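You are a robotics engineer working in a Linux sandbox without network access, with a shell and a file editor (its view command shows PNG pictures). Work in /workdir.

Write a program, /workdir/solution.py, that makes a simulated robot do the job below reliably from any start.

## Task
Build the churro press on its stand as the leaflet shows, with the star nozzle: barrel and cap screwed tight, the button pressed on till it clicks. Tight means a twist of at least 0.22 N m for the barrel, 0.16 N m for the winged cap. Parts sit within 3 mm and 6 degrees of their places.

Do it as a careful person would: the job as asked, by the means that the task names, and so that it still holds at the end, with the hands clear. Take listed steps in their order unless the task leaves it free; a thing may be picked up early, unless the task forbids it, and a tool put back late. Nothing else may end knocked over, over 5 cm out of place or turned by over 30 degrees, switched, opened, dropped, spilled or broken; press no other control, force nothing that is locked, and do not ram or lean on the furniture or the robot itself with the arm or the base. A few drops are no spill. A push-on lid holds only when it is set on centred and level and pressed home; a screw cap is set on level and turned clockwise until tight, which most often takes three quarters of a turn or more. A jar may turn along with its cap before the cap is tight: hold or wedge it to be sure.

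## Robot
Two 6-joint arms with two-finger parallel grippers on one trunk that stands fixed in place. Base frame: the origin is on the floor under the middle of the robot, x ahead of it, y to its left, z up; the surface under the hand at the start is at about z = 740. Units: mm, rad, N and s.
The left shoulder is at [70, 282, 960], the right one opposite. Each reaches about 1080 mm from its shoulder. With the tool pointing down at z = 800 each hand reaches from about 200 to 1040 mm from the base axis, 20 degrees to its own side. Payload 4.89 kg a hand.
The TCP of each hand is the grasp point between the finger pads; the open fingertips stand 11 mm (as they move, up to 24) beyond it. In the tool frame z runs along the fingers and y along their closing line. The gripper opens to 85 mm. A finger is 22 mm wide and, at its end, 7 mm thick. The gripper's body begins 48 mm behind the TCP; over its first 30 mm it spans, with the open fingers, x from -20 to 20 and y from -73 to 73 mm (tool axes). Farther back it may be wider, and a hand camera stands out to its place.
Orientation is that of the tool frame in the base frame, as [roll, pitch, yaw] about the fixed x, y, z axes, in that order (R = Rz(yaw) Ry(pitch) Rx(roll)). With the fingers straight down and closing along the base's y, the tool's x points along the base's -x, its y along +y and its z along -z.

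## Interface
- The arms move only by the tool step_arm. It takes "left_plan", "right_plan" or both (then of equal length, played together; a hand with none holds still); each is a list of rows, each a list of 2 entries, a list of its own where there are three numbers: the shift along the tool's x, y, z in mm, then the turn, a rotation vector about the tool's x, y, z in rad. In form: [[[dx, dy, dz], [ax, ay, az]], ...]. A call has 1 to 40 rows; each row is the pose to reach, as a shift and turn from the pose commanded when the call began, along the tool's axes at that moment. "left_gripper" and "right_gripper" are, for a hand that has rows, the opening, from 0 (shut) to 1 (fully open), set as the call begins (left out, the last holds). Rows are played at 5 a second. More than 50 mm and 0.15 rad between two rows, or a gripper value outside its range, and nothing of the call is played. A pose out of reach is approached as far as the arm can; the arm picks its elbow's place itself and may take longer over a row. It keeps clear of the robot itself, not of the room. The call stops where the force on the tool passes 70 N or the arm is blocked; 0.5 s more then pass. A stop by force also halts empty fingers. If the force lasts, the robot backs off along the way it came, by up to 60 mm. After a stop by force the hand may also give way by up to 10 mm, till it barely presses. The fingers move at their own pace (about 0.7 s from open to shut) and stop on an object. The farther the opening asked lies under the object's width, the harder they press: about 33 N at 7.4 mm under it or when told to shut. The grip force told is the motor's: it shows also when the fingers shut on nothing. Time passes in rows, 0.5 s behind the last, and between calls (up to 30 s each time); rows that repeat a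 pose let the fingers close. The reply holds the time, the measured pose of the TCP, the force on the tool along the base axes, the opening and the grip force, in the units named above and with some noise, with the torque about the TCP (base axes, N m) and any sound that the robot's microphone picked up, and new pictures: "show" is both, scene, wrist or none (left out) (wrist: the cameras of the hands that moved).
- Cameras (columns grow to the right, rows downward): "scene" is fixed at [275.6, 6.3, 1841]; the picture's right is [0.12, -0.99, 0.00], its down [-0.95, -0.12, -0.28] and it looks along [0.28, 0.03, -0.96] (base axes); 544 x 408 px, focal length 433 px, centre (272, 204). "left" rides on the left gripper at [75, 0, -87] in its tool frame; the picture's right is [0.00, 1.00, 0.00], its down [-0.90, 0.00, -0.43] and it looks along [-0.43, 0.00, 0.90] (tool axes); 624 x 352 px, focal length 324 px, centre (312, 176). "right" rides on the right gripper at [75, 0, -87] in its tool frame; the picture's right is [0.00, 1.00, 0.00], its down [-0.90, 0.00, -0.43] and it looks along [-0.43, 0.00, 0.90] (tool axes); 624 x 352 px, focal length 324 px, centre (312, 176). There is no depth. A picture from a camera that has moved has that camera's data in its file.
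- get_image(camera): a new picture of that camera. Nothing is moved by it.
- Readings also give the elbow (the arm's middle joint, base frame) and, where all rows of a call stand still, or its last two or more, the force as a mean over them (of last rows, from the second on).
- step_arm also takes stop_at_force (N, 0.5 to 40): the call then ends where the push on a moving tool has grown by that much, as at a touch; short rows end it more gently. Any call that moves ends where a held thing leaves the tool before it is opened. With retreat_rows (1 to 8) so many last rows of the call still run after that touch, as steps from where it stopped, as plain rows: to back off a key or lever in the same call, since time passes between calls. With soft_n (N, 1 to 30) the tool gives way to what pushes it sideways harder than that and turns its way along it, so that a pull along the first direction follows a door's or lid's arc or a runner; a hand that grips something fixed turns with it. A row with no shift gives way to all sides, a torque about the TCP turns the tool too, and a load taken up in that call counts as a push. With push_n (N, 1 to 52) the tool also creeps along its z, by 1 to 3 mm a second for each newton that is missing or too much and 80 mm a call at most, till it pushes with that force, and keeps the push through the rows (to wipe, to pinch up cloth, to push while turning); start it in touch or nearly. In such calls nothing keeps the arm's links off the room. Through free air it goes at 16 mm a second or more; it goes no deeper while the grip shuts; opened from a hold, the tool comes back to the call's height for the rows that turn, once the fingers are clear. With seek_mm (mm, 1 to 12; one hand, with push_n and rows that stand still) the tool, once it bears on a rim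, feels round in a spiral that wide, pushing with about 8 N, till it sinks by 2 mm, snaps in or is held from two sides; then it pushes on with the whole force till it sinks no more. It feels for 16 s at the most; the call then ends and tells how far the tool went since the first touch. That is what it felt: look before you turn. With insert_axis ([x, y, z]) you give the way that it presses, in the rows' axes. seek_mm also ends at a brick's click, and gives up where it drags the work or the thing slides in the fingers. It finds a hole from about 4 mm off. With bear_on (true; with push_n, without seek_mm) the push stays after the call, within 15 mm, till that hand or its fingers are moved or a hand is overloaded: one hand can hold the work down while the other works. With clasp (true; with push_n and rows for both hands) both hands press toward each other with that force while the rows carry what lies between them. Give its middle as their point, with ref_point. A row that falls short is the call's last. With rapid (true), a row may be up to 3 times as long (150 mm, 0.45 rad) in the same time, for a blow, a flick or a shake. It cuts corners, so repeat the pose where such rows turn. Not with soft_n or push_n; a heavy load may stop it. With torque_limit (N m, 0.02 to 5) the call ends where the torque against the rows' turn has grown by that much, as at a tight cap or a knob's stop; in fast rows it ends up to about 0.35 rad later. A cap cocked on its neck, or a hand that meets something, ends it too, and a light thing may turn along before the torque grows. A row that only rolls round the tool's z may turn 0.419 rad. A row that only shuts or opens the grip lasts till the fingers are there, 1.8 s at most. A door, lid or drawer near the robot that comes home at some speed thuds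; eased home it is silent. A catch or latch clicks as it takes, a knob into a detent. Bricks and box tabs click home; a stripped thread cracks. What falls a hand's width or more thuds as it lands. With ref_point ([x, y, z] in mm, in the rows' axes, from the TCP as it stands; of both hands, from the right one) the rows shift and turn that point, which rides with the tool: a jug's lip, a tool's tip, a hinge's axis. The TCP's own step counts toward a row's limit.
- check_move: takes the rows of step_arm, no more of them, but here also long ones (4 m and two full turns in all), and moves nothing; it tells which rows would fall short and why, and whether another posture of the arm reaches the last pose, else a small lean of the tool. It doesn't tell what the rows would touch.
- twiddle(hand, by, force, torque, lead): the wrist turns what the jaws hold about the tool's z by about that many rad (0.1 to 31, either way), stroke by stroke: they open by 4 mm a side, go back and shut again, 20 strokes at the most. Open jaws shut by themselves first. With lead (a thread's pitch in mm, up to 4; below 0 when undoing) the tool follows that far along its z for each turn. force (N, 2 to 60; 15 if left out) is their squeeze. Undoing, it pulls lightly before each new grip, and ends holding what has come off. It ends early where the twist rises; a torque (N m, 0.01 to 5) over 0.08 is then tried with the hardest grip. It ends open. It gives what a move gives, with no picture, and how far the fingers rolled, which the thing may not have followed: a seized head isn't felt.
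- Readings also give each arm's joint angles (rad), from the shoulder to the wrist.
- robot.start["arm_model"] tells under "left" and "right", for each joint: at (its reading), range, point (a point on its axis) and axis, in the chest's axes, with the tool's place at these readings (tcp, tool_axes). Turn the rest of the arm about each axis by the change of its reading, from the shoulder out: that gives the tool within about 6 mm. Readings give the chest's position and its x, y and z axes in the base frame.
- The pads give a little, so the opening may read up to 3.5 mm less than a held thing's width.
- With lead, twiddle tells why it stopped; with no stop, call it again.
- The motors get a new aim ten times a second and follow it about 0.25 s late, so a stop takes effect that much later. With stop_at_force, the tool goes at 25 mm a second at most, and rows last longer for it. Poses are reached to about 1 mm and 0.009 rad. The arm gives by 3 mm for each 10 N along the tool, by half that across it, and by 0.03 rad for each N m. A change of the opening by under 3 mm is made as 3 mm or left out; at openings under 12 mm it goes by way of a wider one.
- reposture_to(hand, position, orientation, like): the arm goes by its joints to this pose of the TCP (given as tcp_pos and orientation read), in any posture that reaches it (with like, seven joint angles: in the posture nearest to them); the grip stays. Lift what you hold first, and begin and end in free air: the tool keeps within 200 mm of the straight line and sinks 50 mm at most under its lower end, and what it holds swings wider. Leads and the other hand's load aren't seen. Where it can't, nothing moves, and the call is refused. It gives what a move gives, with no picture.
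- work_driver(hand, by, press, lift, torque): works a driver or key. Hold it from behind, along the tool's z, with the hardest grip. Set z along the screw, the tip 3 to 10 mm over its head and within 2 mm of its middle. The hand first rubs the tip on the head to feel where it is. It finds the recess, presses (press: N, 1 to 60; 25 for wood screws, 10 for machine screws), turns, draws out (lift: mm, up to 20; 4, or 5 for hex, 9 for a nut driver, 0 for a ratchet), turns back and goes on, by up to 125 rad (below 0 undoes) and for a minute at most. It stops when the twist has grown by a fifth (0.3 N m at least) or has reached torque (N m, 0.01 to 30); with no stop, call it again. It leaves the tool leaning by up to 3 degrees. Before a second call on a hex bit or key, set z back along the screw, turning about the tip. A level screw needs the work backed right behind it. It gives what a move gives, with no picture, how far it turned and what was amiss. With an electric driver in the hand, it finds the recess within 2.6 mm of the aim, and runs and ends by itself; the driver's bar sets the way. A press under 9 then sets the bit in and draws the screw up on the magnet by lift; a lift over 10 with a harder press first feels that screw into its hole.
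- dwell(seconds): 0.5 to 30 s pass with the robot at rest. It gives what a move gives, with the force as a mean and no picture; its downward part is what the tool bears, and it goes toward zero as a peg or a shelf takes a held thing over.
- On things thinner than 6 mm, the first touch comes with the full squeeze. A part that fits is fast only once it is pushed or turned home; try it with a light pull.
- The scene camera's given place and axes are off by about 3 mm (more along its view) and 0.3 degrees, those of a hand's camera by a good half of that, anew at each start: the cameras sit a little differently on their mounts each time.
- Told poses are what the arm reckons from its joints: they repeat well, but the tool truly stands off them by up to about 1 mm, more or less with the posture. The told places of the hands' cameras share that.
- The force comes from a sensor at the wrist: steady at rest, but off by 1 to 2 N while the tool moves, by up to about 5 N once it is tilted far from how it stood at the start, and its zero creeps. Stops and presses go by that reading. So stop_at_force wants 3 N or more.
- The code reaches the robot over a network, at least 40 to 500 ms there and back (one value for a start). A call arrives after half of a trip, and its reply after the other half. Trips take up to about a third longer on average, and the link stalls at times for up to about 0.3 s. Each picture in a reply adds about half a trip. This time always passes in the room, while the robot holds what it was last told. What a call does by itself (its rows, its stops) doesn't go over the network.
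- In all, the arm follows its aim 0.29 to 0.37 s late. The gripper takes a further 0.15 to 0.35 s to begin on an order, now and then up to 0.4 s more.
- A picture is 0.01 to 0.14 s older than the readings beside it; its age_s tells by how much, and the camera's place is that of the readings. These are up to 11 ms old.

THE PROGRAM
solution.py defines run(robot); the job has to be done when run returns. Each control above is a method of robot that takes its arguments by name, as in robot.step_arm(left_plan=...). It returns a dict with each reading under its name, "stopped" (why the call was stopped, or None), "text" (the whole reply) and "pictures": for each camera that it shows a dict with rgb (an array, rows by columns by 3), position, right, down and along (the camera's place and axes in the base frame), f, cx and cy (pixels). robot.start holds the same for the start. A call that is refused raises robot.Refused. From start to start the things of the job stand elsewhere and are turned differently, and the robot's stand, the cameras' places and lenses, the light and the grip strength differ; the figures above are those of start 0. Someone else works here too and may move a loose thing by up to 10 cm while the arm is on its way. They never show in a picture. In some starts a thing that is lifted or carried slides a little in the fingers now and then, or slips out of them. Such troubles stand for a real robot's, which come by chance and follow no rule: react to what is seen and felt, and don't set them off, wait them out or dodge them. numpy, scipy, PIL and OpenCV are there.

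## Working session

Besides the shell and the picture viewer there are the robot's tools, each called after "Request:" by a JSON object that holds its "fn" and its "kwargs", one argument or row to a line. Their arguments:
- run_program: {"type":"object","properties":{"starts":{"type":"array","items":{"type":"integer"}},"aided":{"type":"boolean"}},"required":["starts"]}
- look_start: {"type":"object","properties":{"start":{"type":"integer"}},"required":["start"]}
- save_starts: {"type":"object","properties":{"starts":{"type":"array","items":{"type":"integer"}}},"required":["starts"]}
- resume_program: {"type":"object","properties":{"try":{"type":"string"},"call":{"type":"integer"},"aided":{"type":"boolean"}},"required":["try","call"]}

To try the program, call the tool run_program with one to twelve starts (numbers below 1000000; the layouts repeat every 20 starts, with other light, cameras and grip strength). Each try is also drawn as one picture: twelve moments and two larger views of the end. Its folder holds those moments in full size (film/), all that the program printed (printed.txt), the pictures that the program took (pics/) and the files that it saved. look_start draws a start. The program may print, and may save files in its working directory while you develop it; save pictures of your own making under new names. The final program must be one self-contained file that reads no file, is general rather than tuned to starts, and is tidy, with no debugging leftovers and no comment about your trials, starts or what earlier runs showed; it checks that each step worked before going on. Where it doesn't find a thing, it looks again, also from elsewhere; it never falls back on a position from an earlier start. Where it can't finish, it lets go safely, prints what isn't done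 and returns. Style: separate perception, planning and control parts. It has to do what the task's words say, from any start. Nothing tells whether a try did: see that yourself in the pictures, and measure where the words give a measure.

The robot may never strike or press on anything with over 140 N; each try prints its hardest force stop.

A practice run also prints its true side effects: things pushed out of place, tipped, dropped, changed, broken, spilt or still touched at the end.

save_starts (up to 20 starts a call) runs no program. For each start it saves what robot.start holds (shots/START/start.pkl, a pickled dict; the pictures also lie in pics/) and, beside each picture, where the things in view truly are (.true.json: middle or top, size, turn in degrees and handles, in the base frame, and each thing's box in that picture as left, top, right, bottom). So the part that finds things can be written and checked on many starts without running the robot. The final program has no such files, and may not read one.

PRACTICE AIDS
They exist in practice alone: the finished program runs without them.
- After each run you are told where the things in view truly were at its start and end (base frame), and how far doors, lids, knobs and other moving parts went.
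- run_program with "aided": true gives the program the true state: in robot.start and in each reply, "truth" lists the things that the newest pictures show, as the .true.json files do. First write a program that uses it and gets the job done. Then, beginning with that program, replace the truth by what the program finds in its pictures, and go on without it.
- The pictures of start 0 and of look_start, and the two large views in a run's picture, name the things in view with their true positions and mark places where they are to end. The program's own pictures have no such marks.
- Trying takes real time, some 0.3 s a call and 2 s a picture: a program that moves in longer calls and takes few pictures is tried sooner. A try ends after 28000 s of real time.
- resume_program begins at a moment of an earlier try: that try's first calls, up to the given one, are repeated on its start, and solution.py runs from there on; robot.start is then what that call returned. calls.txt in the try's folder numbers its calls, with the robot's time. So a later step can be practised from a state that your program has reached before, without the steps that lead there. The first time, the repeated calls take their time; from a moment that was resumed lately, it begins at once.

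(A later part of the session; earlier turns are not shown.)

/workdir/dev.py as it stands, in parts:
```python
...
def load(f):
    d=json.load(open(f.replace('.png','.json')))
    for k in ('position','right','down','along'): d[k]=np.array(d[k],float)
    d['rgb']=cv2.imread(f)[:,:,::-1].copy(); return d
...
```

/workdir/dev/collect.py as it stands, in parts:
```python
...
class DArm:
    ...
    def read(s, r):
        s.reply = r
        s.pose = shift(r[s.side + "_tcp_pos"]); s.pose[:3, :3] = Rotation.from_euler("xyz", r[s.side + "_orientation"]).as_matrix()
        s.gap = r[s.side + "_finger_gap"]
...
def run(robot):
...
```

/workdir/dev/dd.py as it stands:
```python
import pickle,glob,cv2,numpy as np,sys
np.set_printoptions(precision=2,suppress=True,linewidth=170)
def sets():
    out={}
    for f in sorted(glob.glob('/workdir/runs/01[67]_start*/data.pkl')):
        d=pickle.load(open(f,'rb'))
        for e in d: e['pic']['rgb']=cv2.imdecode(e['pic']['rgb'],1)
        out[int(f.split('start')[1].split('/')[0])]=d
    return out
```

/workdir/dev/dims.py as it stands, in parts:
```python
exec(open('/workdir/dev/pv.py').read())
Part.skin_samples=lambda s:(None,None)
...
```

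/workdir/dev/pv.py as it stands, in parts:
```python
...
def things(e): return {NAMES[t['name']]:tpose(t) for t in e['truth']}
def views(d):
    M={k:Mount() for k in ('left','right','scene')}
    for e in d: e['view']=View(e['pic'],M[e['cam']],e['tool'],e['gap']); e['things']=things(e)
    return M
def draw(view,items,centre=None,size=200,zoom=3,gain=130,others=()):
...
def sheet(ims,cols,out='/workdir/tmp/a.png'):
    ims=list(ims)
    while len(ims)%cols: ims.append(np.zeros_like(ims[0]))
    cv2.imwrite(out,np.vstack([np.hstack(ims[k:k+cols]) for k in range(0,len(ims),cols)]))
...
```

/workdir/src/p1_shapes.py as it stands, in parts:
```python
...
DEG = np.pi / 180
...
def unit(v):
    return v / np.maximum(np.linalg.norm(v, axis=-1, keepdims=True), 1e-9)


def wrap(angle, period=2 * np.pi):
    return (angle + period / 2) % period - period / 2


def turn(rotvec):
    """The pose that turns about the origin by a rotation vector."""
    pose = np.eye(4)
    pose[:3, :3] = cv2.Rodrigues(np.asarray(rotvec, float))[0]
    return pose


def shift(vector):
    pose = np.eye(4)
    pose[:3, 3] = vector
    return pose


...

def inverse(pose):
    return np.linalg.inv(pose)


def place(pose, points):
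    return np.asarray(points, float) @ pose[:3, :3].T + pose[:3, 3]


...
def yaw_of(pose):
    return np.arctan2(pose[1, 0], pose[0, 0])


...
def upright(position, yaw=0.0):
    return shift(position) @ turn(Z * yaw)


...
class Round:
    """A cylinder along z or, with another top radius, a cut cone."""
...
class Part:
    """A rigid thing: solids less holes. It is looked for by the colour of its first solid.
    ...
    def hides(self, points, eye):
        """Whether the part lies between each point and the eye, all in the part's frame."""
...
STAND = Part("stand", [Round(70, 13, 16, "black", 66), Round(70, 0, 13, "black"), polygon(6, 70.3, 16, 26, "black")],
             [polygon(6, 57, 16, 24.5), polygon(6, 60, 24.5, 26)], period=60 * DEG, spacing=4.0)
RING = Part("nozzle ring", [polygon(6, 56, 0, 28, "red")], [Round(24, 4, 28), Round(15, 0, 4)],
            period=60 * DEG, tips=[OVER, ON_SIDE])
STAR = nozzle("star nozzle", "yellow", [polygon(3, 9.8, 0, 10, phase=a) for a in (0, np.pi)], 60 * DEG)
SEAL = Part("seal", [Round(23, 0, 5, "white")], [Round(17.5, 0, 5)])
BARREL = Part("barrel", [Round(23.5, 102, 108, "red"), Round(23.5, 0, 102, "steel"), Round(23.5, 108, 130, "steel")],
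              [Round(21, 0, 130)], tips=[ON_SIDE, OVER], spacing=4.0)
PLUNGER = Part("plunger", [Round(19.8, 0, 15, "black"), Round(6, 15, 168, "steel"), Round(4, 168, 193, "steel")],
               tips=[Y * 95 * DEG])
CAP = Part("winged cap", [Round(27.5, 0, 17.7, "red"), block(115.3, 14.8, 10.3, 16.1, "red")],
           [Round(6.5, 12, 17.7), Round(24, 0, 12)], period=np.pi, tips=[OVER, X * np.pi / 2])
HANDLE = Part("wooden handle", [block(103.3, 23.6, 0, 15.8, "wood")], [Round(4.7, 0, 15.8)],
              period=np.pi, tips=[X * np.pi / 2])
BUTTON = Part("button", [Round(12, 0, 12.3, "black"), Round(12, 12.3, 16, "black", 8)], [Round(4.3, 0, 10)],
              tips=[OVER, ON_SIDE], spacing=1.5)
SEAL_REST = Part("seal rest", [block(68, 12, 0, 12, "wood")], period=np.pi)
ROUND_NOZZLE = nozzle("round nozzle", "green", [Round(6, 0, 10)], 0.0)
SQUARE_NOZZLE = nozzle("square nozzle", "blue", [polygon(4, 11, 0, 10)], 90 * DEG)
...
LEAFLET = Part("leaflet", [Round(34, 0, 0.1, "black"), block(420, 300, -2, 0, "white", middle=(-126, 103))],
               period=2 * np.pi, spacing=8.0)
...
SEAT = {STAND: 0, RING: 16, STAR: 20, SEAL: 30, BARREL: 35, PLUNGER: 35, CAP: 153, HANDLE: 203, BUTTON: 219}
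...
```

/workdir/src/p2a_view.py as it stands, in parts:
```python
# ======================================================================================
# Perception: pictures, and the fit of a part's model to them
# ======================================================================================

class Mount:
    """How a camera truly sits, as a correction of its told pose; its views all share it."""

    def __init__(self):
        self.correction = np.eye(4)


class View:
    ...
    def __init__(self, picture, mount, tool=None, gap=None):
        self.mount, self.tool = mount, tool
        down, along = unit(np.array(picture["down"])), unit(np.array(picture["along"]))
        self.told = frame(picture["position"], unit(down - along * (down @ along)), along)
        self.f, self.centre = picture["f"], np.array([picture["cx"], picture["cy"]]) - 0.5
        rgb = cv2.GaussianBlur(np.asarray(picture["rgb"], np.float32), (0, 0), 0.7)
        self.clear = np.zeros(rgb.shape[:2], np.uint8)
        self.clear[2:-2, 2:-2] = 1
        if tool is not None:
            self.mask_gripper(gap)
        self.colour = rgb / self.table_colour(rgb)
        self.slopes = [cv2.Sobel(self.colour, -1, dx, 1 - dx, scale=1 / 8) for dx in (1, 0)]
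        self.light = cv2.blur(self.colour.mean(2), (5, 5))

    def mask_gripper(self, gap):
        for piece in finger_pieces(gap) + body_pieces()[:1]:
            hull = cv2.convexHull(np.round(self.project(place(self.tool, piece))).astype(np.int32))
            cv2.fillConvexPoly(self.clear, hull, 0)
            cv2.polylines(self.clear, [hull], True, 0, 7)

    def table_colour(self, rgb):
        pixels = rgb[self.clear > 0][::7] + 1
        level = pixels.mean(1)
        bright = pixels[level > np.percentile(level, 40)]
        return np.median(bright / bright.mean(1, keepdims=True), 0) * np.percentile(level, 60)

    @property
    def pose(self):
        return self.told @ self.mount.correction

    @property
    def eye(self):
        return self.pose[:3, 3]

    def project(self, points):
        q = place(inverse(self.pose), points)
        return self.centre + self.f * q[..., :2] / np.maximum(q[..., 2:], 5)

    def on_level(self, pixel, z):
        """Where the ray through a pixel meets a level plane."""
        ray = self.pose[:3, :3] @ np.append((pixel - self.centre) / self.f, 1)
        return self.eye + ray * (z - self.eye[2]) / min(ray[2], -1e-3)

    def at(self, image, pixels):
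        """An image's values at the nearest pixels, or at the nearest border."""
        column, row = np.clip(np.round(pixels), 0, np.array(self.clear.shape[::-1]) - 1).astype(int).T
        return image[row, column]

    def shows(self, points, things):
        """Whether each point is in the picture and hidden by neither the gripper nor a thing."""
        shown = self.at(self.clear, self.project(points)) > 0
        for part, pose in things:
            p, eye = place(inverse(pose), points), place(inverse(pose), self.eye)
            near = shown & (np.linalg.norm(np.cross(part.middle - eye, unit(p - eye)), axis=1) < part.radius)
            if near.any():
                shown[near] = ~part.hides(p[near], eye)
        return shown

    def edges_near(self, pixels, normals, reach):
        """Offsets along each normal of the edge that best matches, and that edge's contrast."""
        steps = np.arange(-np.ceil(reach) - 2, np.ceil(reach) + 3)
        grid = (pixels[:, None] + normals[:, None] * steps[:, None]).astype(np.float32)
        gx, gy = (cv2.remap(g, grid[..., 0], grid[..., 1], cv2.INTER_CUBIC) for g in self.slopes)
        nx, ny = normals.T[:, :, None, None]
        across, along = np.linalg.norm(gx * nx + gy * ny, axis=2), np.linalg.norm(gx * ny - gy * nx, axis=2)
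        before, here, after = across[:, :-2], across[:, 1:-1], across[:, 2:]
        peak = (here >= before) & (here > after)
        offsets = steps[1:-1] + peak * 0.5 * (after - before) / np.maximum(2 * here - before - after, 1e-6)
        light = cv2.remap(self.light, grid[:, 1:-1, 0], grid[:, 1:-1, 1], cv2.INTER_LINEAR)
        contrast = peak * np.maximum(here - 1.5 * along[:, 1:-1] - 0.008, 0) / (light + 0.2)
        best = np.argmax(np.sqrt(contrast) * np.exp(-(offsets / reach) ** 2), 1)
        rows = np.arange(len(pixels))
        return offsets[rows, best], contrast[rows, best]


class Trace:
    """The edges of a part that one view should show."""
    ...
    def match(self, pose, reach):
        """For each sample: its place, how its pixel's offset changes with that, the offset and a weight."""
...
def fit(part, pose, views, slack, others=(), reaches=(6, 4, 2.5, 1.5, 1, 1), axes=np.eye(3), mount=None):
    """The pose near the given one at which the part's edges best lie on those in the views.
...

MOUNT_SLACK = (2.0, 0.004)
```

```bash
cd /workdir && cat > tmp/t.py <<'EOF'
exec(open('dev/pv.py').read())
S=sets()
ims=[]
for s,d in S.items():
    e=d[5 if s%2 else 2]; im=e['pic']['rgb'][::-1,::-1,::-1]; im=cv2.resize(im,None,fx=.6,fy=.6,interpolation=cv2.INTER_AREA); cv2.putText(im,str(s),(5,200),0,.6,(0,255,255),1); ims.append(im)
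import pickle
for s in (2,5,7,10,15,18):
    im=pickle.load(open(f'shots/{s}/start.pkl','rb'))['pictures']['right']['rgb'][::-1,::-1,::-1]; im=cv2.resize(im,None,fx=.6,fy=.6,interpolation=cv2.INTER_AREA); cv2.putText(im,str(s),(5,200),0,.6,(0,255,255),1); ims.append(im)
sheet(ims,4)
EOF
python3 tmp/t.py
```

```text
(no output)
```

View /workdir/tmp/a.png

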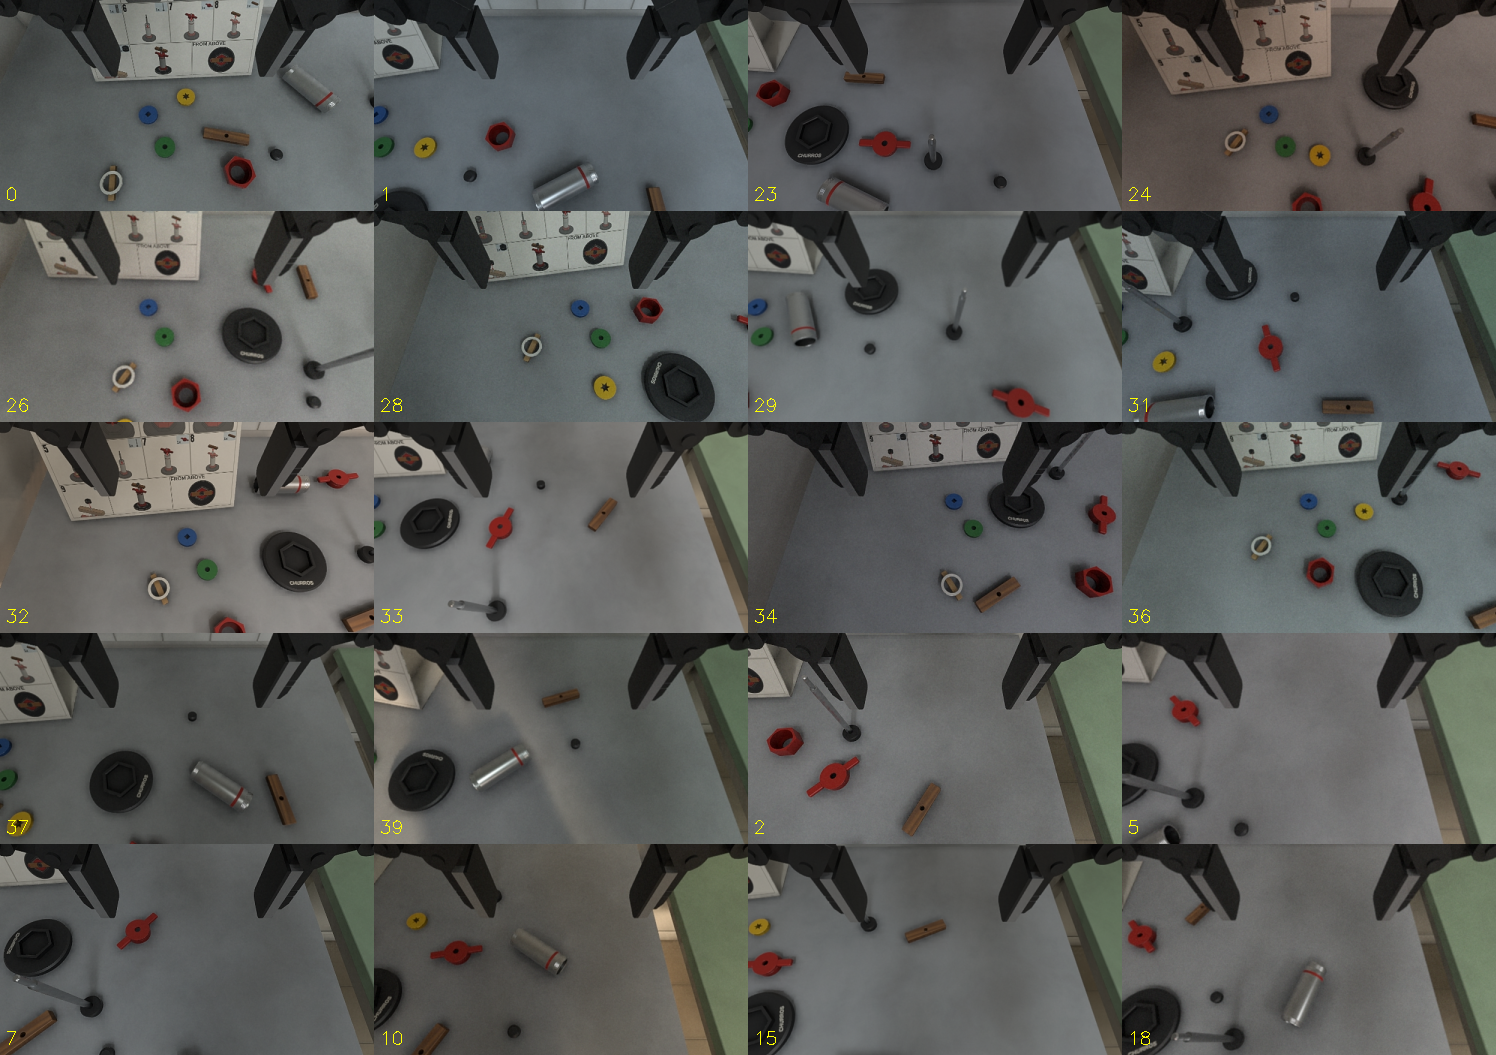

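```bash
cd /workdir && python3 - <<'EOF'
s=open('src/p2a_view.py').read()
s=s.replace('''class Mount:''','''MOUNT_SLACK = (2.5, 0.004)
PAINTS = {  # hue, how far it may be off (both in degrees), and the least saturation
    "red": (-3, 16, 0.25), "wood": (26, 12, 0.25), "yellow": (48, 11, 0.4), "green": (125, 35, 0.2), "blue": (218, 22, 0.35)}


class Mount:''',1).replace('''

MOUNT_SLACK = (2.0, 0.004)
''','')
s=s.replace('''        self.light = cv2.blur(self.colour.mean(2), (5, 5))
''','''        self.light = cv2.blur(self.colour.mean(2), (5, 5))
        self.masks = self.colour_masks()
''')
s=s.replace('''    @property
    def pose(self):
        return self.told''','''    def colour_masks(self):
        hue, saturation, _ = cv2.split(cv2.cvtColor(self.colour + 0.01, cv2.COLOR_RGB2HSV))
        masks = {name: (np.abs(wrap(hue - middle, 360)) < span) & (saturation > least)
                 for name, (middle, span, least) in PAINTS.items()}
        grey = self.colour.mean(2)
        coarse = np.where(self.clear > 0, grey, 1.0)[::6, ::6]
        around = cv2.medianBlur(np.clip(coarse * 80, 0, 255).astype(np.uint8), 13).astype(np.float32) / 80
        around = cv2.resize(around, grey.shape[::-1])
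        masks["steel"] = saturation < 0.27
        masks["black"] = masks["steel"] & (grey < 0.56 * np.maximum(around, 0.9))
        masks["white"] = masks["steel"] & (grey > 1.17 * np.minimum(around, 1.0))
        masks["bright"] = masks["steel"] & (grey > 1.17 * around)
        return masks

    @property
    def pose(self):
        return self.told''')
s=s.replace('''            hull = cv2.convexHull(np.round(self.project(place(self.tool, piece))).astype(np.int32))
            cv2.fillConvexPoly(self.clear, hull, 0)
            cv2.polylines(self.clear, [hull], True, 0, 7)
''','''            self.blot(self.clear, place(self.tool, piece), 4)

    def blot(self, mask, corners, margin):
        """Clear the mask where a convex body is, and a margin of pixels round it."""
        hull = cv2.convexHull(np.round(np.clip(self.project(corners), -3000, 3000)).astype(np.int32))
        cv2.fillConvexPoly(mask, hull, 0)
        cv2.polylines(mask, [hull], True, 0, 2 * margin)
''')
open('src/p2a_view.py','w').write(s)
EOF
cat > src/p2b_find.py <<'EOF'


def agreement(part, pose, views, others=(), reach=1.2):
    """How well the views bear out a pose, from 0 to about 0.6, and in how many views' worth."""
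    total = weight = 0.0
    for view in views:
        skin = place(pose, part.skin)
        facing = ~part.hides(part.skin, place(inverse(pose), view.eye))
        shown = facing & view.shows(skin, others)
        share = shown.sum() / max(facing.sum(), 1)
        trace = Trace(part, pose, view, others) if share > 0.15 else None
        if trace and len(trace.points) > 5:
            pixels, colours = view.project(skin[shown]), part.skin_colours[shown]
            paint = np.mean([view.at(view.masks[c], pixels[colours == c]).mean() for c in set(colours)])
            total += share ** 2 * trace.match(pose, reach)[3].mean() * min(1.0, 0.15 + 1.1 * paint)
            weight += share ** 2
    return total / max(weight, 0.2), weight


def blobs(part, view, others, level):
    """Middles of the patches that could be the part's first solid, leaving out known things."""
    solid = part.solids[0]
    mask = (view.masks["bright" if solid.colour == "white" else solid.colour] & (view.clear > 0)).astype(np.uint8)
    for other, pose in others:
        for piece in other.solids:
            if piece.colour == solid.colour or other is LEAFLET:
                view.blot(mask, place(pose, piece.corners), 2)
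    size = np.linalg.norm(np.ptp(solid.corners, axis=0)[:2]) / np.sqrt(2)
    contours = cv2.findContours(cv2.morphologyEx(mask, cv2.MORPH_CLOSE, np.ones((3, 3))),
                                cv2.RETR_EXTERNAL, cv2.CHAIN_APPROX_NONE)[0]
    for contour in (c for c in contours if len(c) > 8):
        middle, sides, _ = cv2.minAreaRect(contour)
        spot = view.on_level(np.array(middle), level)
        length, width = np.sort(sides)[::-1] * place(inverse(view.pose), spot)[2] / view.f
        if on_table(spot) and 0.45 * size < length < 2.8 * part.radius + 10 and width > 3:
            yield np.array(middle)


def on_table(point):
    return 150 < point[0] < 1300 and abs(point[1]) < 750


def rest_poses(part, view, pixel, level):
    """The ways in which the part can rest at a level with its first solid seen at the pixel."""
    key = part.solids[0].corners.mean(0)
    for rest in part.rests:
        period = part.period if abs(rest[2, 2]) > 0.99 else 2 * np.pi
        count = max(1, int(np.ceil(period * min(part.radius, 250) / 18)))
        for yaw in np.arange(count) * period / count:
            pose = shift(Z * level) @ turn(Z * yaw) @ rest
            seen = place(pose, key)
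            yield shift(view.on_level(pixel, seen[2]) - seen) @ pose


RESTING = (30, 30, 1.0, 0.005, 0.005, 1.0)
PROPPED = (30, 30, 8.0, 0.25, 0.25, 1.0)


def search(part, views, others, table, guesses=()):
    """The pose of a part that the views bear out best, and its agreement."""
    found = [fit(part, guess, views, RESTING, others) for guess in guesses]
    tried = []
    for view in views:
        for pixel in blobs(part, view, others, table):
            spot = view.on_level(pixel, table + part.rests[0][2, 3] + part.solids[0].corners[:, 2].mean())
            if any(np.linalg.norm(spot - earlier) < 5 for earlier in tried):
                continue
            tried.append(spot)
            levels = [table] + [table + top for other, pose in others for support, top in SUPPORTS
                                if other is support and np.linalg.norm((pose[:3, 3] - spot)[:2]) < other.radius]
            poses = [pose for level in levels for pose in rest_poses(part, view, pixel, level)]
            poses.sort(key=lambda pose: -agreement(part, pose, [view], others, 4)[0])
            for pose in poses[:3]:
                pose = fit(part, pose, [view], RESTING, others, (8, 6, 4, 2))
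                if agreement(part, pose, [view], others, 2)[0] > 0.15:
                    found.append(fit(part, pose, views, RESTING, others, (5, 3, 2, 1.5)))
    scored = [(agreement(part, pose, views, others)[0], pose) for pose in found]
    return max(scored, key=lambda pair: pair[0], default=(0.0, None))[::-1], scored


SUPPORTS = ((SEAL_REST, 12), (STAND, 16))
EOF
cat > tmp/t.py <<'EOF'
exec(open('dev/pv.py').read())
S=sets()
ORDER=[LEAFLET,STAND,STAR,ROUND_NOZZLE,SQUARE_NOZZLE,CAP,RING,HANDLE,BARREL,PLUNGER,BUTTON,SEAL_REST,SEAL]
import sys
for s,d in list(S.items())[int(sys.argv[1])::2]:
    views(d); T={}
    for e in d[:7]: T.update(e['things'])
    vs=[e['view'] for e in d if e['tag']=='survey']; known=[]; out=[]; t00=time.time()
    for part in ORDER:
        t0=time.time(); (P,sc),allsc=search(part,vs,known,740)
        def err(P): return np.linalg.norm(place(P,part.middle)-place(T[part],part.middle))+30*np.linalg.norm(P[:3,2]-T[part][:3,2])
        if P is None: out.append(f'{part.name[:6]} NONE'); continue
        false=max([x for x,p in allsc if err(p)>10],default=0)
        out.append(f"{part.name[:6]} {sc:.2f}/{false:.2f}"+(f" ERR{err(P):.0f}" if err(P)>5 else '')); known.append((part,P))
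    print(s,' | '.join(out),'%.0fs'%(time.time()-t00),flush=True)
EOF
export OMP_NUM_THREADS=1 OPENBLAS_NUM_THREADS=1; python3 tmp/t.py 0 > tmp/o0 2>&1 & python3 tmp/t.py 1 > tmp/o1 2>&1; wait; cat tmp/o0 tmp/o1
```

```text
0 leafle 0.62/0.32 | stand 0.26/0.11 | star n 0.30/0.08 | round  0.43/0.16 | square 0.40/0.00 | winged 0.51/0.08 | nozzle 0.36/0.21 | wooden 0.45/0.29 | barrel 0.30/0.12 | plunge 0.51/0.51 ERR263 | button 0.32/0.32 | seal r 0.23/0.23 ERR617 | seal 0.28/0.28 ERR11 42s
23 leafle 0.48/0.41 | stand 0.33/0.00 | star n 0.38/0.09 | round  0.40/0.11 | square 0.50/0.00 | winged 0.26/0.15 | nozzle 0.38/0.30 | wooden 0.60/0.60 ERR672 | barrel 0.27/0.10 | plunge 0.36/0.17 | button 0.43/0.39 | seal r 0.23/0.23 ERR260 | seal 0.26/0.26 ERR15 38s
26 leafle 0.43/0.29 | stand 0.31/0.00 | star n 0.41/0.07 | round  0.31/0.11 | square 0.45/0.00 | winged 0.09/0.09 ERR427 | nozzle NONE | wooden 0.54/0.44 | barrel 0.37/0.08 | plunge 0.45/0.25 | button 0.33/0.28 | seal r 0.49/0.49 ERR621 | seal 0.19/0.19 ERR11 47s
Traceback (most recent call last):
  File "/workdir/tmp/t.py", line 13, in <module>
    false=max([x for x,p in allsc if err(p)>10],default=0)
                                     ~~~^^^
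  File "/workdir/tmp/t.py", line 11, in err
    def err(P): return np.linalg.norm(place(P,part.middle)-place(T[part],part.middle))+30*np.linalg.norm(P[:3,2]-T[part][:3,2])
                                                                 ~^^^^^^
KeyError: <__main__.Part object at 0x7f1f81ff4050>
1 leafle 0.40/0.25 | stand 0.24/0.09 | star n 0.29/0.08 | round  0.28/0.11 | square 0.31/0.07 | winged 0.36/0.10 | nozzle 0.36/0.28 | wooden 0.55/0.27 | barrel 0.33/0.00 | plunge 0.35/0.25 | button 0.38/0.20 | seal r 0.14/0.00 | seal 0.35/0.23 69s
24 leafle 0.31/0.20 | stand 0.18/0.17 ERR6 | star n 0.33/0.07 | round  0.34/0.14 | square 0.34/0.00 | winged 0.30/0.16 | nozzle 0.31/0.24 | wooden 0.32/0.22 | barrel 0.22/0.10 | plunge 0.36/0.17 | button 0.30/0.30 ERR62 | seal r 0.24/0.00 | seal 0.34/0.25 59s
Traceback (most recent call last):
  File "/workdir/tmp/t.py", line 13, in <module>
    false=max([x for x,p in allsc if err(p)>10],default=0)
                                     ~~~^^^
  File "/workdir/tmp/t.py", line 11, in err
    def err(P): return np.linalg.norm(place(P,part.middle)-place(T[part],part.middle))+30*np.linalg.norm(P[:3,2]-T[part][:3,2])
                                                                 ~^^^^^^
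KeyError: <__main__.Part object at 0x7f6992a40050>
```

```bash
cd /workdir && cat > tmp/t2.py <<'EOF'
exec(open('dev/pv.py').read())
S=sets(); d=S[24]; t0=time.time(); views(d); print('view',(time.time()-t0)/len(d))
T={}
for e in d[:7]: T.update(e['things'])
vs=[e['view'] for e in d if e['tag']=='survey']
import cProfile,pstats
ORDER=[LEAFLET,STAND,STAR,ROUND_NOZZLE,SQUARE_NOZZLE,CAP,RING,HANDLE,BARREL,PLUNGER,BUTTON,SEAL_REST,SEAL]
def main():
    known=[]
    for part in ORDER:
        t0=time.time(); nb=sum(len(list(blobs(part,v,known,740))) for v in vs); (P,sc),al=search(part,vs,known,740); known.append((part,P)); print(part.name,nb,len(al),'%.1f'%(time.time()-t0))
cProfile.run('main()','tmp/prof'); pstats.Stats('tmp/prof').sort_stats('cumtime').print_stats(22)
EOF
OMP_NUM_THREADS=1 python3 tmp/t2.py | cut -c1-150
```

```text
view 0.06075637870364719
leaflet 52 12 26.5
stand 20 13 7.5
star nozzle 5 6 0.9
round nozzle 14 6 1.9
square nozzle 4 3 0.6
winged cap 14 12 8.4
nozzle ring 8 3 2.2
wooden handle 8 9 3.5
barrel 4 5 1.6
plunger 45 10 12.9
button 29 6 3.0
seal rest 9 3 0.8
seal 18 6 1.0
Sat Dec 26 02:19:42 2026    tmp/prof

         23661777 function calls in 70.841 seconds

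   Ordered by: cumulative time
   List reduced from 208 to 22 due to restriction <22>

   ncalls  tottime  percall  cumtime  percall filename:lineno(function)
        1    0.000    0.000   70.841   70.841 {built-in method builtins.exec}
        1    0.000    0.000   70.841   70.841 <string>:1(<module>)
        1    0.001    0.001   70.841   70.841 /workdir/tmp/t2.py:8(main)
       13    0.031    0.002   70.716    5.440 /workdir/src/p2b_find.py:59(search)
     7958    1.163    0.000   55.161    0.007 /workdir/src/p2b_find.py:3(agreement)
      202    0.011    0.000   46.770    0.232 {method 'sort' of 'list' objects}
     7290    0.054    0.000   46.760    0.006 /workdir/src/p2b_find.py:72(<lambda>)
    10456    0.344    0.000   35.053    0.003 /workdir/src/p2a_view.py:120(__init__)
    18884    1.774    0.000   30.888    0.002 /workdir/src/p2a_view.py:89(shows)
    23849    2.467    0.000   21.378    0.001 /workdir/src/p1_shapes.py:241(hides)
      668    0.281    0.000   14.744    0.022 /workdir/src/p2a_view.py:142(fit)
    12190    0.792    0.000   14.268    0.001 /workdir/src/p2a_view.py:125(match)
    23849    0.279    0.000   11.302    0.000 /workdir/src/p1_shapes.py:199(distance)
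    10456    0.117    0.000   10.434    0.001 /workdir/src/p1_shapes.py:236(edges_from)
    12190    3.602    0.000   10.426    0.001 /workdir/src/p2a_view.py:99(edges_near)
    10456    1.211    0.000   10.036    0.001 /workdir/src/p1_shapes.py:206(on_surface)
     3612    0.012    0.000    8.960    0.002 /workdir/src/p2a_view.py:154(<genexpr>)
   578392    7.372    0.000    7.372    0.000 {method 'reduce' of 'numpy.ufunc' objects}
    36156    1.900    0.000    6.150    0.000 /workdir/src/p1_shapes.py:146(distance)
   232790    0.357    0.000    6.057    0.000 /workdir/src/p1_shapes.py:50(inverse)
```

```bash
cd /workdir && python3 - <<'EOF'
s=open('src/p1_shapes.py').read()
s=s.replace('''def inverse(pose):
    return np.linalg.inv(pose)
''','''def inverse(pose):
    back = np.eye(4)
    back[:3, :3] = pose[:3, :3].T
    back[:3, 3] = -pose[:3, 3] @ pose[:3, :3]
    return back
''')
s=s.replace("return v / np.maximum(np.linalg.norm(v, axis=-1, keepdims=True), 1e-9)","return v / np.sqrt((v * v).sum(-1, keepdims=True) + 1e-18)")
s=s.replace('''SEAL = Part("seal", [Round(23, 0, 5, "white")], [Round(17.5, 0, 5)])
''','''SEAL = Part("seal", [Round(23, 0, 5, "white")], [Round(17.5, 0, 5)])
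SEAL.rests.append(shift(Z * 12))  # on its wooden rest
''')
open('src/p1_shapes.py','w').write(s)
s=open('src/p2a_view.py').read()
a=s.index('    def shows('); b=s.index('    def edges_near')
s=s[:a]+'''    def shows(self, points, things):
        """Whether each point is in the picture and hidden by neither the gripper nor a thing."""
        shown, eye = self.at(self.clear, self.project(points)) > 0, self.eye
        rays = unit(points - eye)
        for part, pose in things:
            middle = place(pose, part.middle) - eye
            near = shown & (middle @ middle - (rays @ middle) ** 2 < part.radius ** 2)
            if near.any():
                back = inverse(pose)
                shown[near] = ~part.hides(place(back, points[near]), place(back, eye))
        return shown

'''+s[b:]
s=s.replace('''        masks["bright"] = masks["steel"] & (grey > 1.17 * around)
''','''        masks["bright"] = masks["steel"] & (grey > 1.17 * around)
        masks["plain"] = (saturation < 0.16) & (grey > 0.55)
''')
s=s.replace('''        hull = cv2.convexHull(np.round(np.clip(self.project(corners), -3000, 3000)).astype(np.int32))
''','''        hull = np.round(self.hull(corners)).astype(np.int32)
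''')
s=s.replace('''    def blot(self''','''    def hull(self, corners):
        return cv2.convexHull(np.clip(self.project(corners), -3000, 3000).astype(np.float32))

    def blot(self''')
open('src/p2a_view.py','w').write(s)
EOF
cat > src/p2b_find.py <<'EOF'


RESTING = (30, 30, 1.0, 0.005, 0.005, 1.0)
PROPPED = (30, 30, 8.0, 0.25, 0.25, 1.0)
JITTER = (1.0, 1.0, 0.5, 0.005, 0.005, 0.02)


def paint_match(part, pose, view, shown):
    """The share of the shown skin that has its proper colour, each colour counting alike."""
    pixels, colours = view.project(place(pose, part.skin[shown])), part.skin_colours[shown]
    return np.mean([view.at(view.masks[c], pixels[colours == c]).mean() for c in set(colours)] or [0])


def agreement(part, pose, view, others=()):
    """How well one view bears out a pose, from 0 to about 0.7, and how much of the part it shows."""
    facing = ~part.hides(part.skin, place(inverse(pose), view.eye))
    shown = facing & view.shows(place(pose, part.skin), others)
    share = shown.sum() / max(facing.sum(), 1)
    trace = Trace(part, pose, view, others) if share > 0.15 else None
    if trace is None or len(trace.points) <= 5:
        return 0.0, 0.0
    return trace.match(pose, 1.2)[3].mean() * min(1.0, 0.15 + 1.1 * paint_match(part, pose, view, shown)), share


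def joint_agreement(part, pose, views, others):
    """The agreement over several views, each of which may be slightly off."""
    total = weight = 0.0
    for view in views:
        own = fit(part, pose, [view], JITTER, others, (3, 1.5)) if len(views) > 1 else pose
        score, share = agreement(part, own, view, others)
        total, weight = total + score * share ** 2, weight + share ** 2
    return total / max(weight, 0.2)


def patches(part, view, others, table):
    """Outlines of the patches on a plain ground that have the colour and about the size of the part."""
    colour = part.solids[0].colour
    free = view.clear.copy()
    for other, pose in others:
        for solid in other.solids:
            if solid.colour == colour or other is LEAFLET:
                view.blot(free, place(pose, solid.corners), 2)
    mask = free * view.masks["bright" if colour == "white" else colour]
    mask = cv2.morphologyEx(mask, cv2.MORPH_OPEN if colour == "black" else cv2.MORPH_CLOSE, np.ones((3, 3)))
    for contour in cv2.findContours(mask, cv2.RETR_EXTERNAL, cv2.CHAIN_APPROX_NONE)[0]:
        middle, sides, _ = cv2.minAreaRect(contour)
        spot = view.on_level(np.array(middle), table)
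        length = max(sides) * place(inverse(view.pose), spot)[2] / view.f
        if len(contour) > 10 and on_table(spot) and 12 < length < 3 * part.radius + 10:
            rim = contour[:, 0] + 6 * unit(contour[:, 0] - np.array(middle))
            if view.at(view.masks["plain"], rim).mean() > 0.3 or any(
                    other is STAND and np.linalg.norm(pose[:3, 3] - spot) < 100 for other, pose in others):
                yield cv2.convexHull(contour.astype(np.float32))


def on_table(point):
    return 150 < point[0] < 1300 and abs(point[1]) < 750


def suggestions(part, view, patch, others, table):
    """Resting poses in which the part would look like the patch, each with a rough score."""
    corners = np.vstack([s.corners for s in part.solids if s.colour == part.solids[0].colour])
    key, pixel = (corners.min(0) + corners.max(0)) / 2, np.array(cv2.minAreaRect(patch)[0])
    spot, area = view.on_level(pixel, table), cv2.contourArea(patch)
    levels = [table] + [table + SEAT[RING] for other, pose in others
                        if other is STAND and np.linalg.norm(pose[:3, 3] - spot) < STAND.radius + 20]
    for rest, level in product(part.rests, levels):
        period = part.period if abs(rest[2, 2]) > 0.99 else 2 * np.pi
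        count = max(1, int(np.ceil(period * min(part.radius, 200) / 14)))
        ranked = []
        for yaw in np.arange(count) * period / count:
            pose = upright(Z * level, yaw) @ rest
            seen = place(pose, key)
            pose[:3, 3] += view.on_level(pixel, seen[2]) - seen
            hull = view.hull(place(pose, corners))
            own = cv2.contourArea(hull)
            if not 0.25 < area / own < 2.5:
                continue
            common = cv2.intersectConvexConvex(hull, patch)[0]
            shown = view.at(view.clear, view.project(place(pose, part.skin))) > 0
            ranked.append((common / (own + area - common) * paint_match(part, pose, view, shown), pose))
        yield from sorted(ranked, key=lambda pair: -pair[0])[:1 if count < 12 else 4]


def alike(part, a, b, distance=6.0):
    """Whether two poses of a part are about the same."""
    twist = abs(wrap(yaw_of(inverse(a) @ b), part.period)) if part.period else 0.0
    return (np.linalg.norm(place(a, part.middle) - place(b, part.middle)) < distance
            and a[:3, 2] @ b[:3, 2] > np.cos(10 * DEG) and twist < 10 * DEG)


def search(part, views, others, table, guesses=(), tries=14):
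    """The pose of a part that the views bear out best, and its agreement."""
    leads = [(score, pose, view) for view in views for patch in patches(part, view, others, table)
             for score, pose in suggestions(part, view, patch, others, table) if score > 0.25]
    poses, tried = [fit(part, guess, views, RESTING, others) for guess in guesses], []
    for _, pose, view in sorted(leads, key=lambda lead: -lead[0]):
        if len(tried) < tries and not any(alike(part, pose, p) for p in tried + poses):
            tried.append(pose)
            pose = fit(part, pose, [view], RESTING, others, (8, 6, 4, 2.5, 1.5, 1))
            if agreement(part, pose, view, others)[0] > 0.15 and not any(alike(part, pose, p, 3) for p in poses):
                poses.append(fit(part, pose, views, RESTING, others, (4, 3, 2, 1.5)) if len(views) > 1 else pose)
    scored = [(joint_agreement(part, pose, views, others), pose) for pose in poses]
    return max(scored, key=lambda pair: pair[0], default=(0.0, None))[::-1], scored
EOF
cat > tmp/t.py <<'EOF'
exec(open('dev/pv.py').read())
S=sets()
ORDER=[LEAFLET,STAND,STAR,ROUND_NOZZLE,SQUARE_NOZZLE,CAP,RING,HANDLE,BARREL,PLUNGER,BUTTON,SEAL,SEAL_REST]
import sys
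for s,d in list(S.items())[int(sys.argv[1])::2]:
    views(d); T={}
    for e in d[::-1]: T.update(e['things'])
    vs=[e['view'] for e in d if e['tag'] in('survey','scene')]; known=[]; out=[]; t00=time.time()
    for part in ORDER:
        g=[upright([*known[-1][1][:2,3],740],a) for a in np.arange(6)*np.pi/6] if part is SEAL_REST else []
        t0=time.time(); (P,sc),allsc=search(part,vs,known,740,g)
        def err(P): return np.linalg.norm(place(P,part.middle)-place(T[part],part.middle))+30*np.linalg.norm(P[:3,2]-T[part][:3,2])
        if P is None: out.append(f'{part.name[:6]} NONE'); continue
        false=max([x for x,p in allsc if err(p)>10],default=0)
        out.append(f"{part.name[:6]} {sc:.2f}/{false:.2f}"+(f" ERR{err(P):.0f}" if err(P)>5 else '')); known.append((part,P))
    print(s,' | '.join(out).replace('0.','.'),'%.0fs'%(time.time()-t00),flush=True)
EOF
export OMP_NUM_THREADS=1 OPENBLAS_NUM_THREADS=1; python3 tmp/t.py 0 > tmp/o0 2>&1 & python3 tmp/t.py 1 > tmp/o1 2>&1; wait; cat tmp/o0 tmp/o1
```

```text
0 leafle .50/.10 | stand .31/.13 | star n .34/.12 | round  .41/.13 | square .41/.11 | winged .43/.21 | nozzle .45/.29 | wooden .48/.32 | barrel .34/.14 | plunge .37/.13 | button .39/.38 | seal .42/.26 | seal r .23/.00 13s
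23 leafle .15/.15 ERR134 | stand .42/.00 | star n .46/.07 | round  .45/.11 | square .45/.12 | winged .45/.19 | nozzle .48/.36 | wooden .51/.23 | barrel .37/.17 | plunge .39/.11 | button .45/.40 | seal .36/.19 | seal r .26/.17 14s
26 leafle .17/.17 ERR414 | stand .25/.00 | star n .33/.00 | round  .41/.11 | square .45/.14 | winged .32/.19 | nozzle .36/.32 | wooden .44/.32 | barrel .33/.15 | plunge .37/.09 | button .42/.37 | seal .39/.22 | seal r .24/.15 10s
29 leafle .17/.17 ERR416 | stand .26/.09 ERR8 | star n .51/.12 | round  .40/.09 | square .47/.11 | winged .30/.13 | nozzle .50/.34 | wooden .42/.25 ERR5 | barrel .30/.16 ERR5 | plunge .26/.09 ERR10 | button .42/.22 | seal .42/.38 | seal r .21/.13 12s
32 leafle .09/.09 ERR223 | stand .42/.00 | star n .44/.14 | round  .46/.12 | square .48/.13 | winged .40/.17 | nozzle .41/.25 | wooden .45/.26 | barrel .23/.13 ERR6 | plunge .34/.10 | button .50/.24 | seal .46/.22 | seal r .26/.14 12s
34 leafle .12/.12 ERR214 | stand .30/.00 | star n .41/.09 | round  .43/.14 | square .36/.13 | winged .38/.18 | nozzle .37/.24 | wooden .37/.22 | barrel .31/.13 | plunge .37/.14 | button .37/.29 | seal .38/.18 | seal r .25/.25 ERR408 15s
37 leafle .07/.07 ERR338 | stand .41/.00 | star n .51/.10 | round  .51/.12 | square .47/.12 | winged .51/.20 | nozzle .52/.36 | wooden .59/.29 | barrel .41/.19 | plunge .50/.00 | button .55/.53 | seal .43/.20 | seal r .34/.15 11s
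1 leafle .07/.07 ERR220 | stand .22/.00 ERR6 | star n .40/.08 | round  .41/.10 | square .42/.10 | winged .29/.20 | nozzle .40/.32 | wooden .54/.24 | barrel .32/.13 | plunge .36/.12 | button .42/.27 | seal .37/.27 | seal r .16/.12 18s
24 leafle .19/.19 ERR417 | stand .17/.15 ERR5 | star n .48/.09 | round  .50/.12 | square .56/.12 | winged .41/.21 | nozzle .47/.37 | wooden .38/.24 | barrel .24/.06 | plunge .38/.00 | button .50/.43 | seal .51/.23 | seal r .31/.17 12s
28 leafle .05/.05 ERR244 | stand .34/.18 ERR5 | star n .49/.10 | round  .50/.15 | square .51/.13 | winged .39/.18 | nozzle .37/.25 | wooden .55/.19 ERR6 | barrel .29/.10 | plunge .36/.09 | button .45/.28 | seal .42/.18 | seal r .24/.09 13s
31 leafle NONE | stand .27/.27 ERR11 | star n .41/.13 | round  .40/.19 | square .41/.21 | winged .38/.19 | nozzle .34/.29 | wooden .38/.18 | barrel NONE | plunge .34/.10 | button .35/.33 | seal .36/.20 | seal r .22/.09 12s
33 leafle .06/.06 ERR345 | stand .33/.00 | star n .41/.11 | round  .43/.14 | square .47/.18 | winged .38/.18 | nozzle .43/.34 | wooden .45/.22 | barrel NONE | plunge .19/.05 | button .39/.38 | seal .36/.19 | seal r .16/.10 10s
36 leafle .15/.15 ERR235 | stand .39/.00 | star n .41/.08 | round  .48/.12 | square .40/.12 | winged .42/.17 | nozzle .43/.30 | wooden .48/.24 | barrel .36/.16 | plunge .38/.13 | button .48/.47 | seal .41/.27 | seal r .26/.26 ERR383 10s
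39 leafle .04/.04 ERR589 | stand NONE | star n .52/.15 | round  .56/.17 | square .57/.15 | winged .38/.18 | nozzle .60/.46 | wooden .52/.28 | barrel .30/.07 | plunge .43/.00 ERR10 | button .38/.35 | seal .49/.24 | seal r .39/.30 10s
```

```bash
cd /workdir && cat > tmp/t2.py <<'EOF'
exec(open('dev/pv.py').read())
S=sets(); ims=[]
for s,part in ((31,BARREL),(33,BARREL),(39,STAND),(24,STAND),(31,STAND),(37,LEAFLET)):
    d=S[s]; views(d); T={}
    for e in d[::-1]: T.update(e['things'])
    row=[]
    for e in d[:7]:
        v=e['view']; c=place(T[part],part.solids[0].corners.mean(0))
        if not v.at(v.clear,v.project(c[None]))[0]: continue
        m=v.masks[part.solids[0].colour]; col=v.colour.copy()
        a=draw(v,[],c,124,2); v.colour[m]=[0,1.5,1.5]; b=draw(v,[],c,124,2); v.colour=col
        row+= [a,b]
    row=(row+[np.zeros_like(row[0])]*6)[:6]; ims+=row
sheet(ims,6)
EOF
python3 tmp/t2.py
```

```text
(no output)
```

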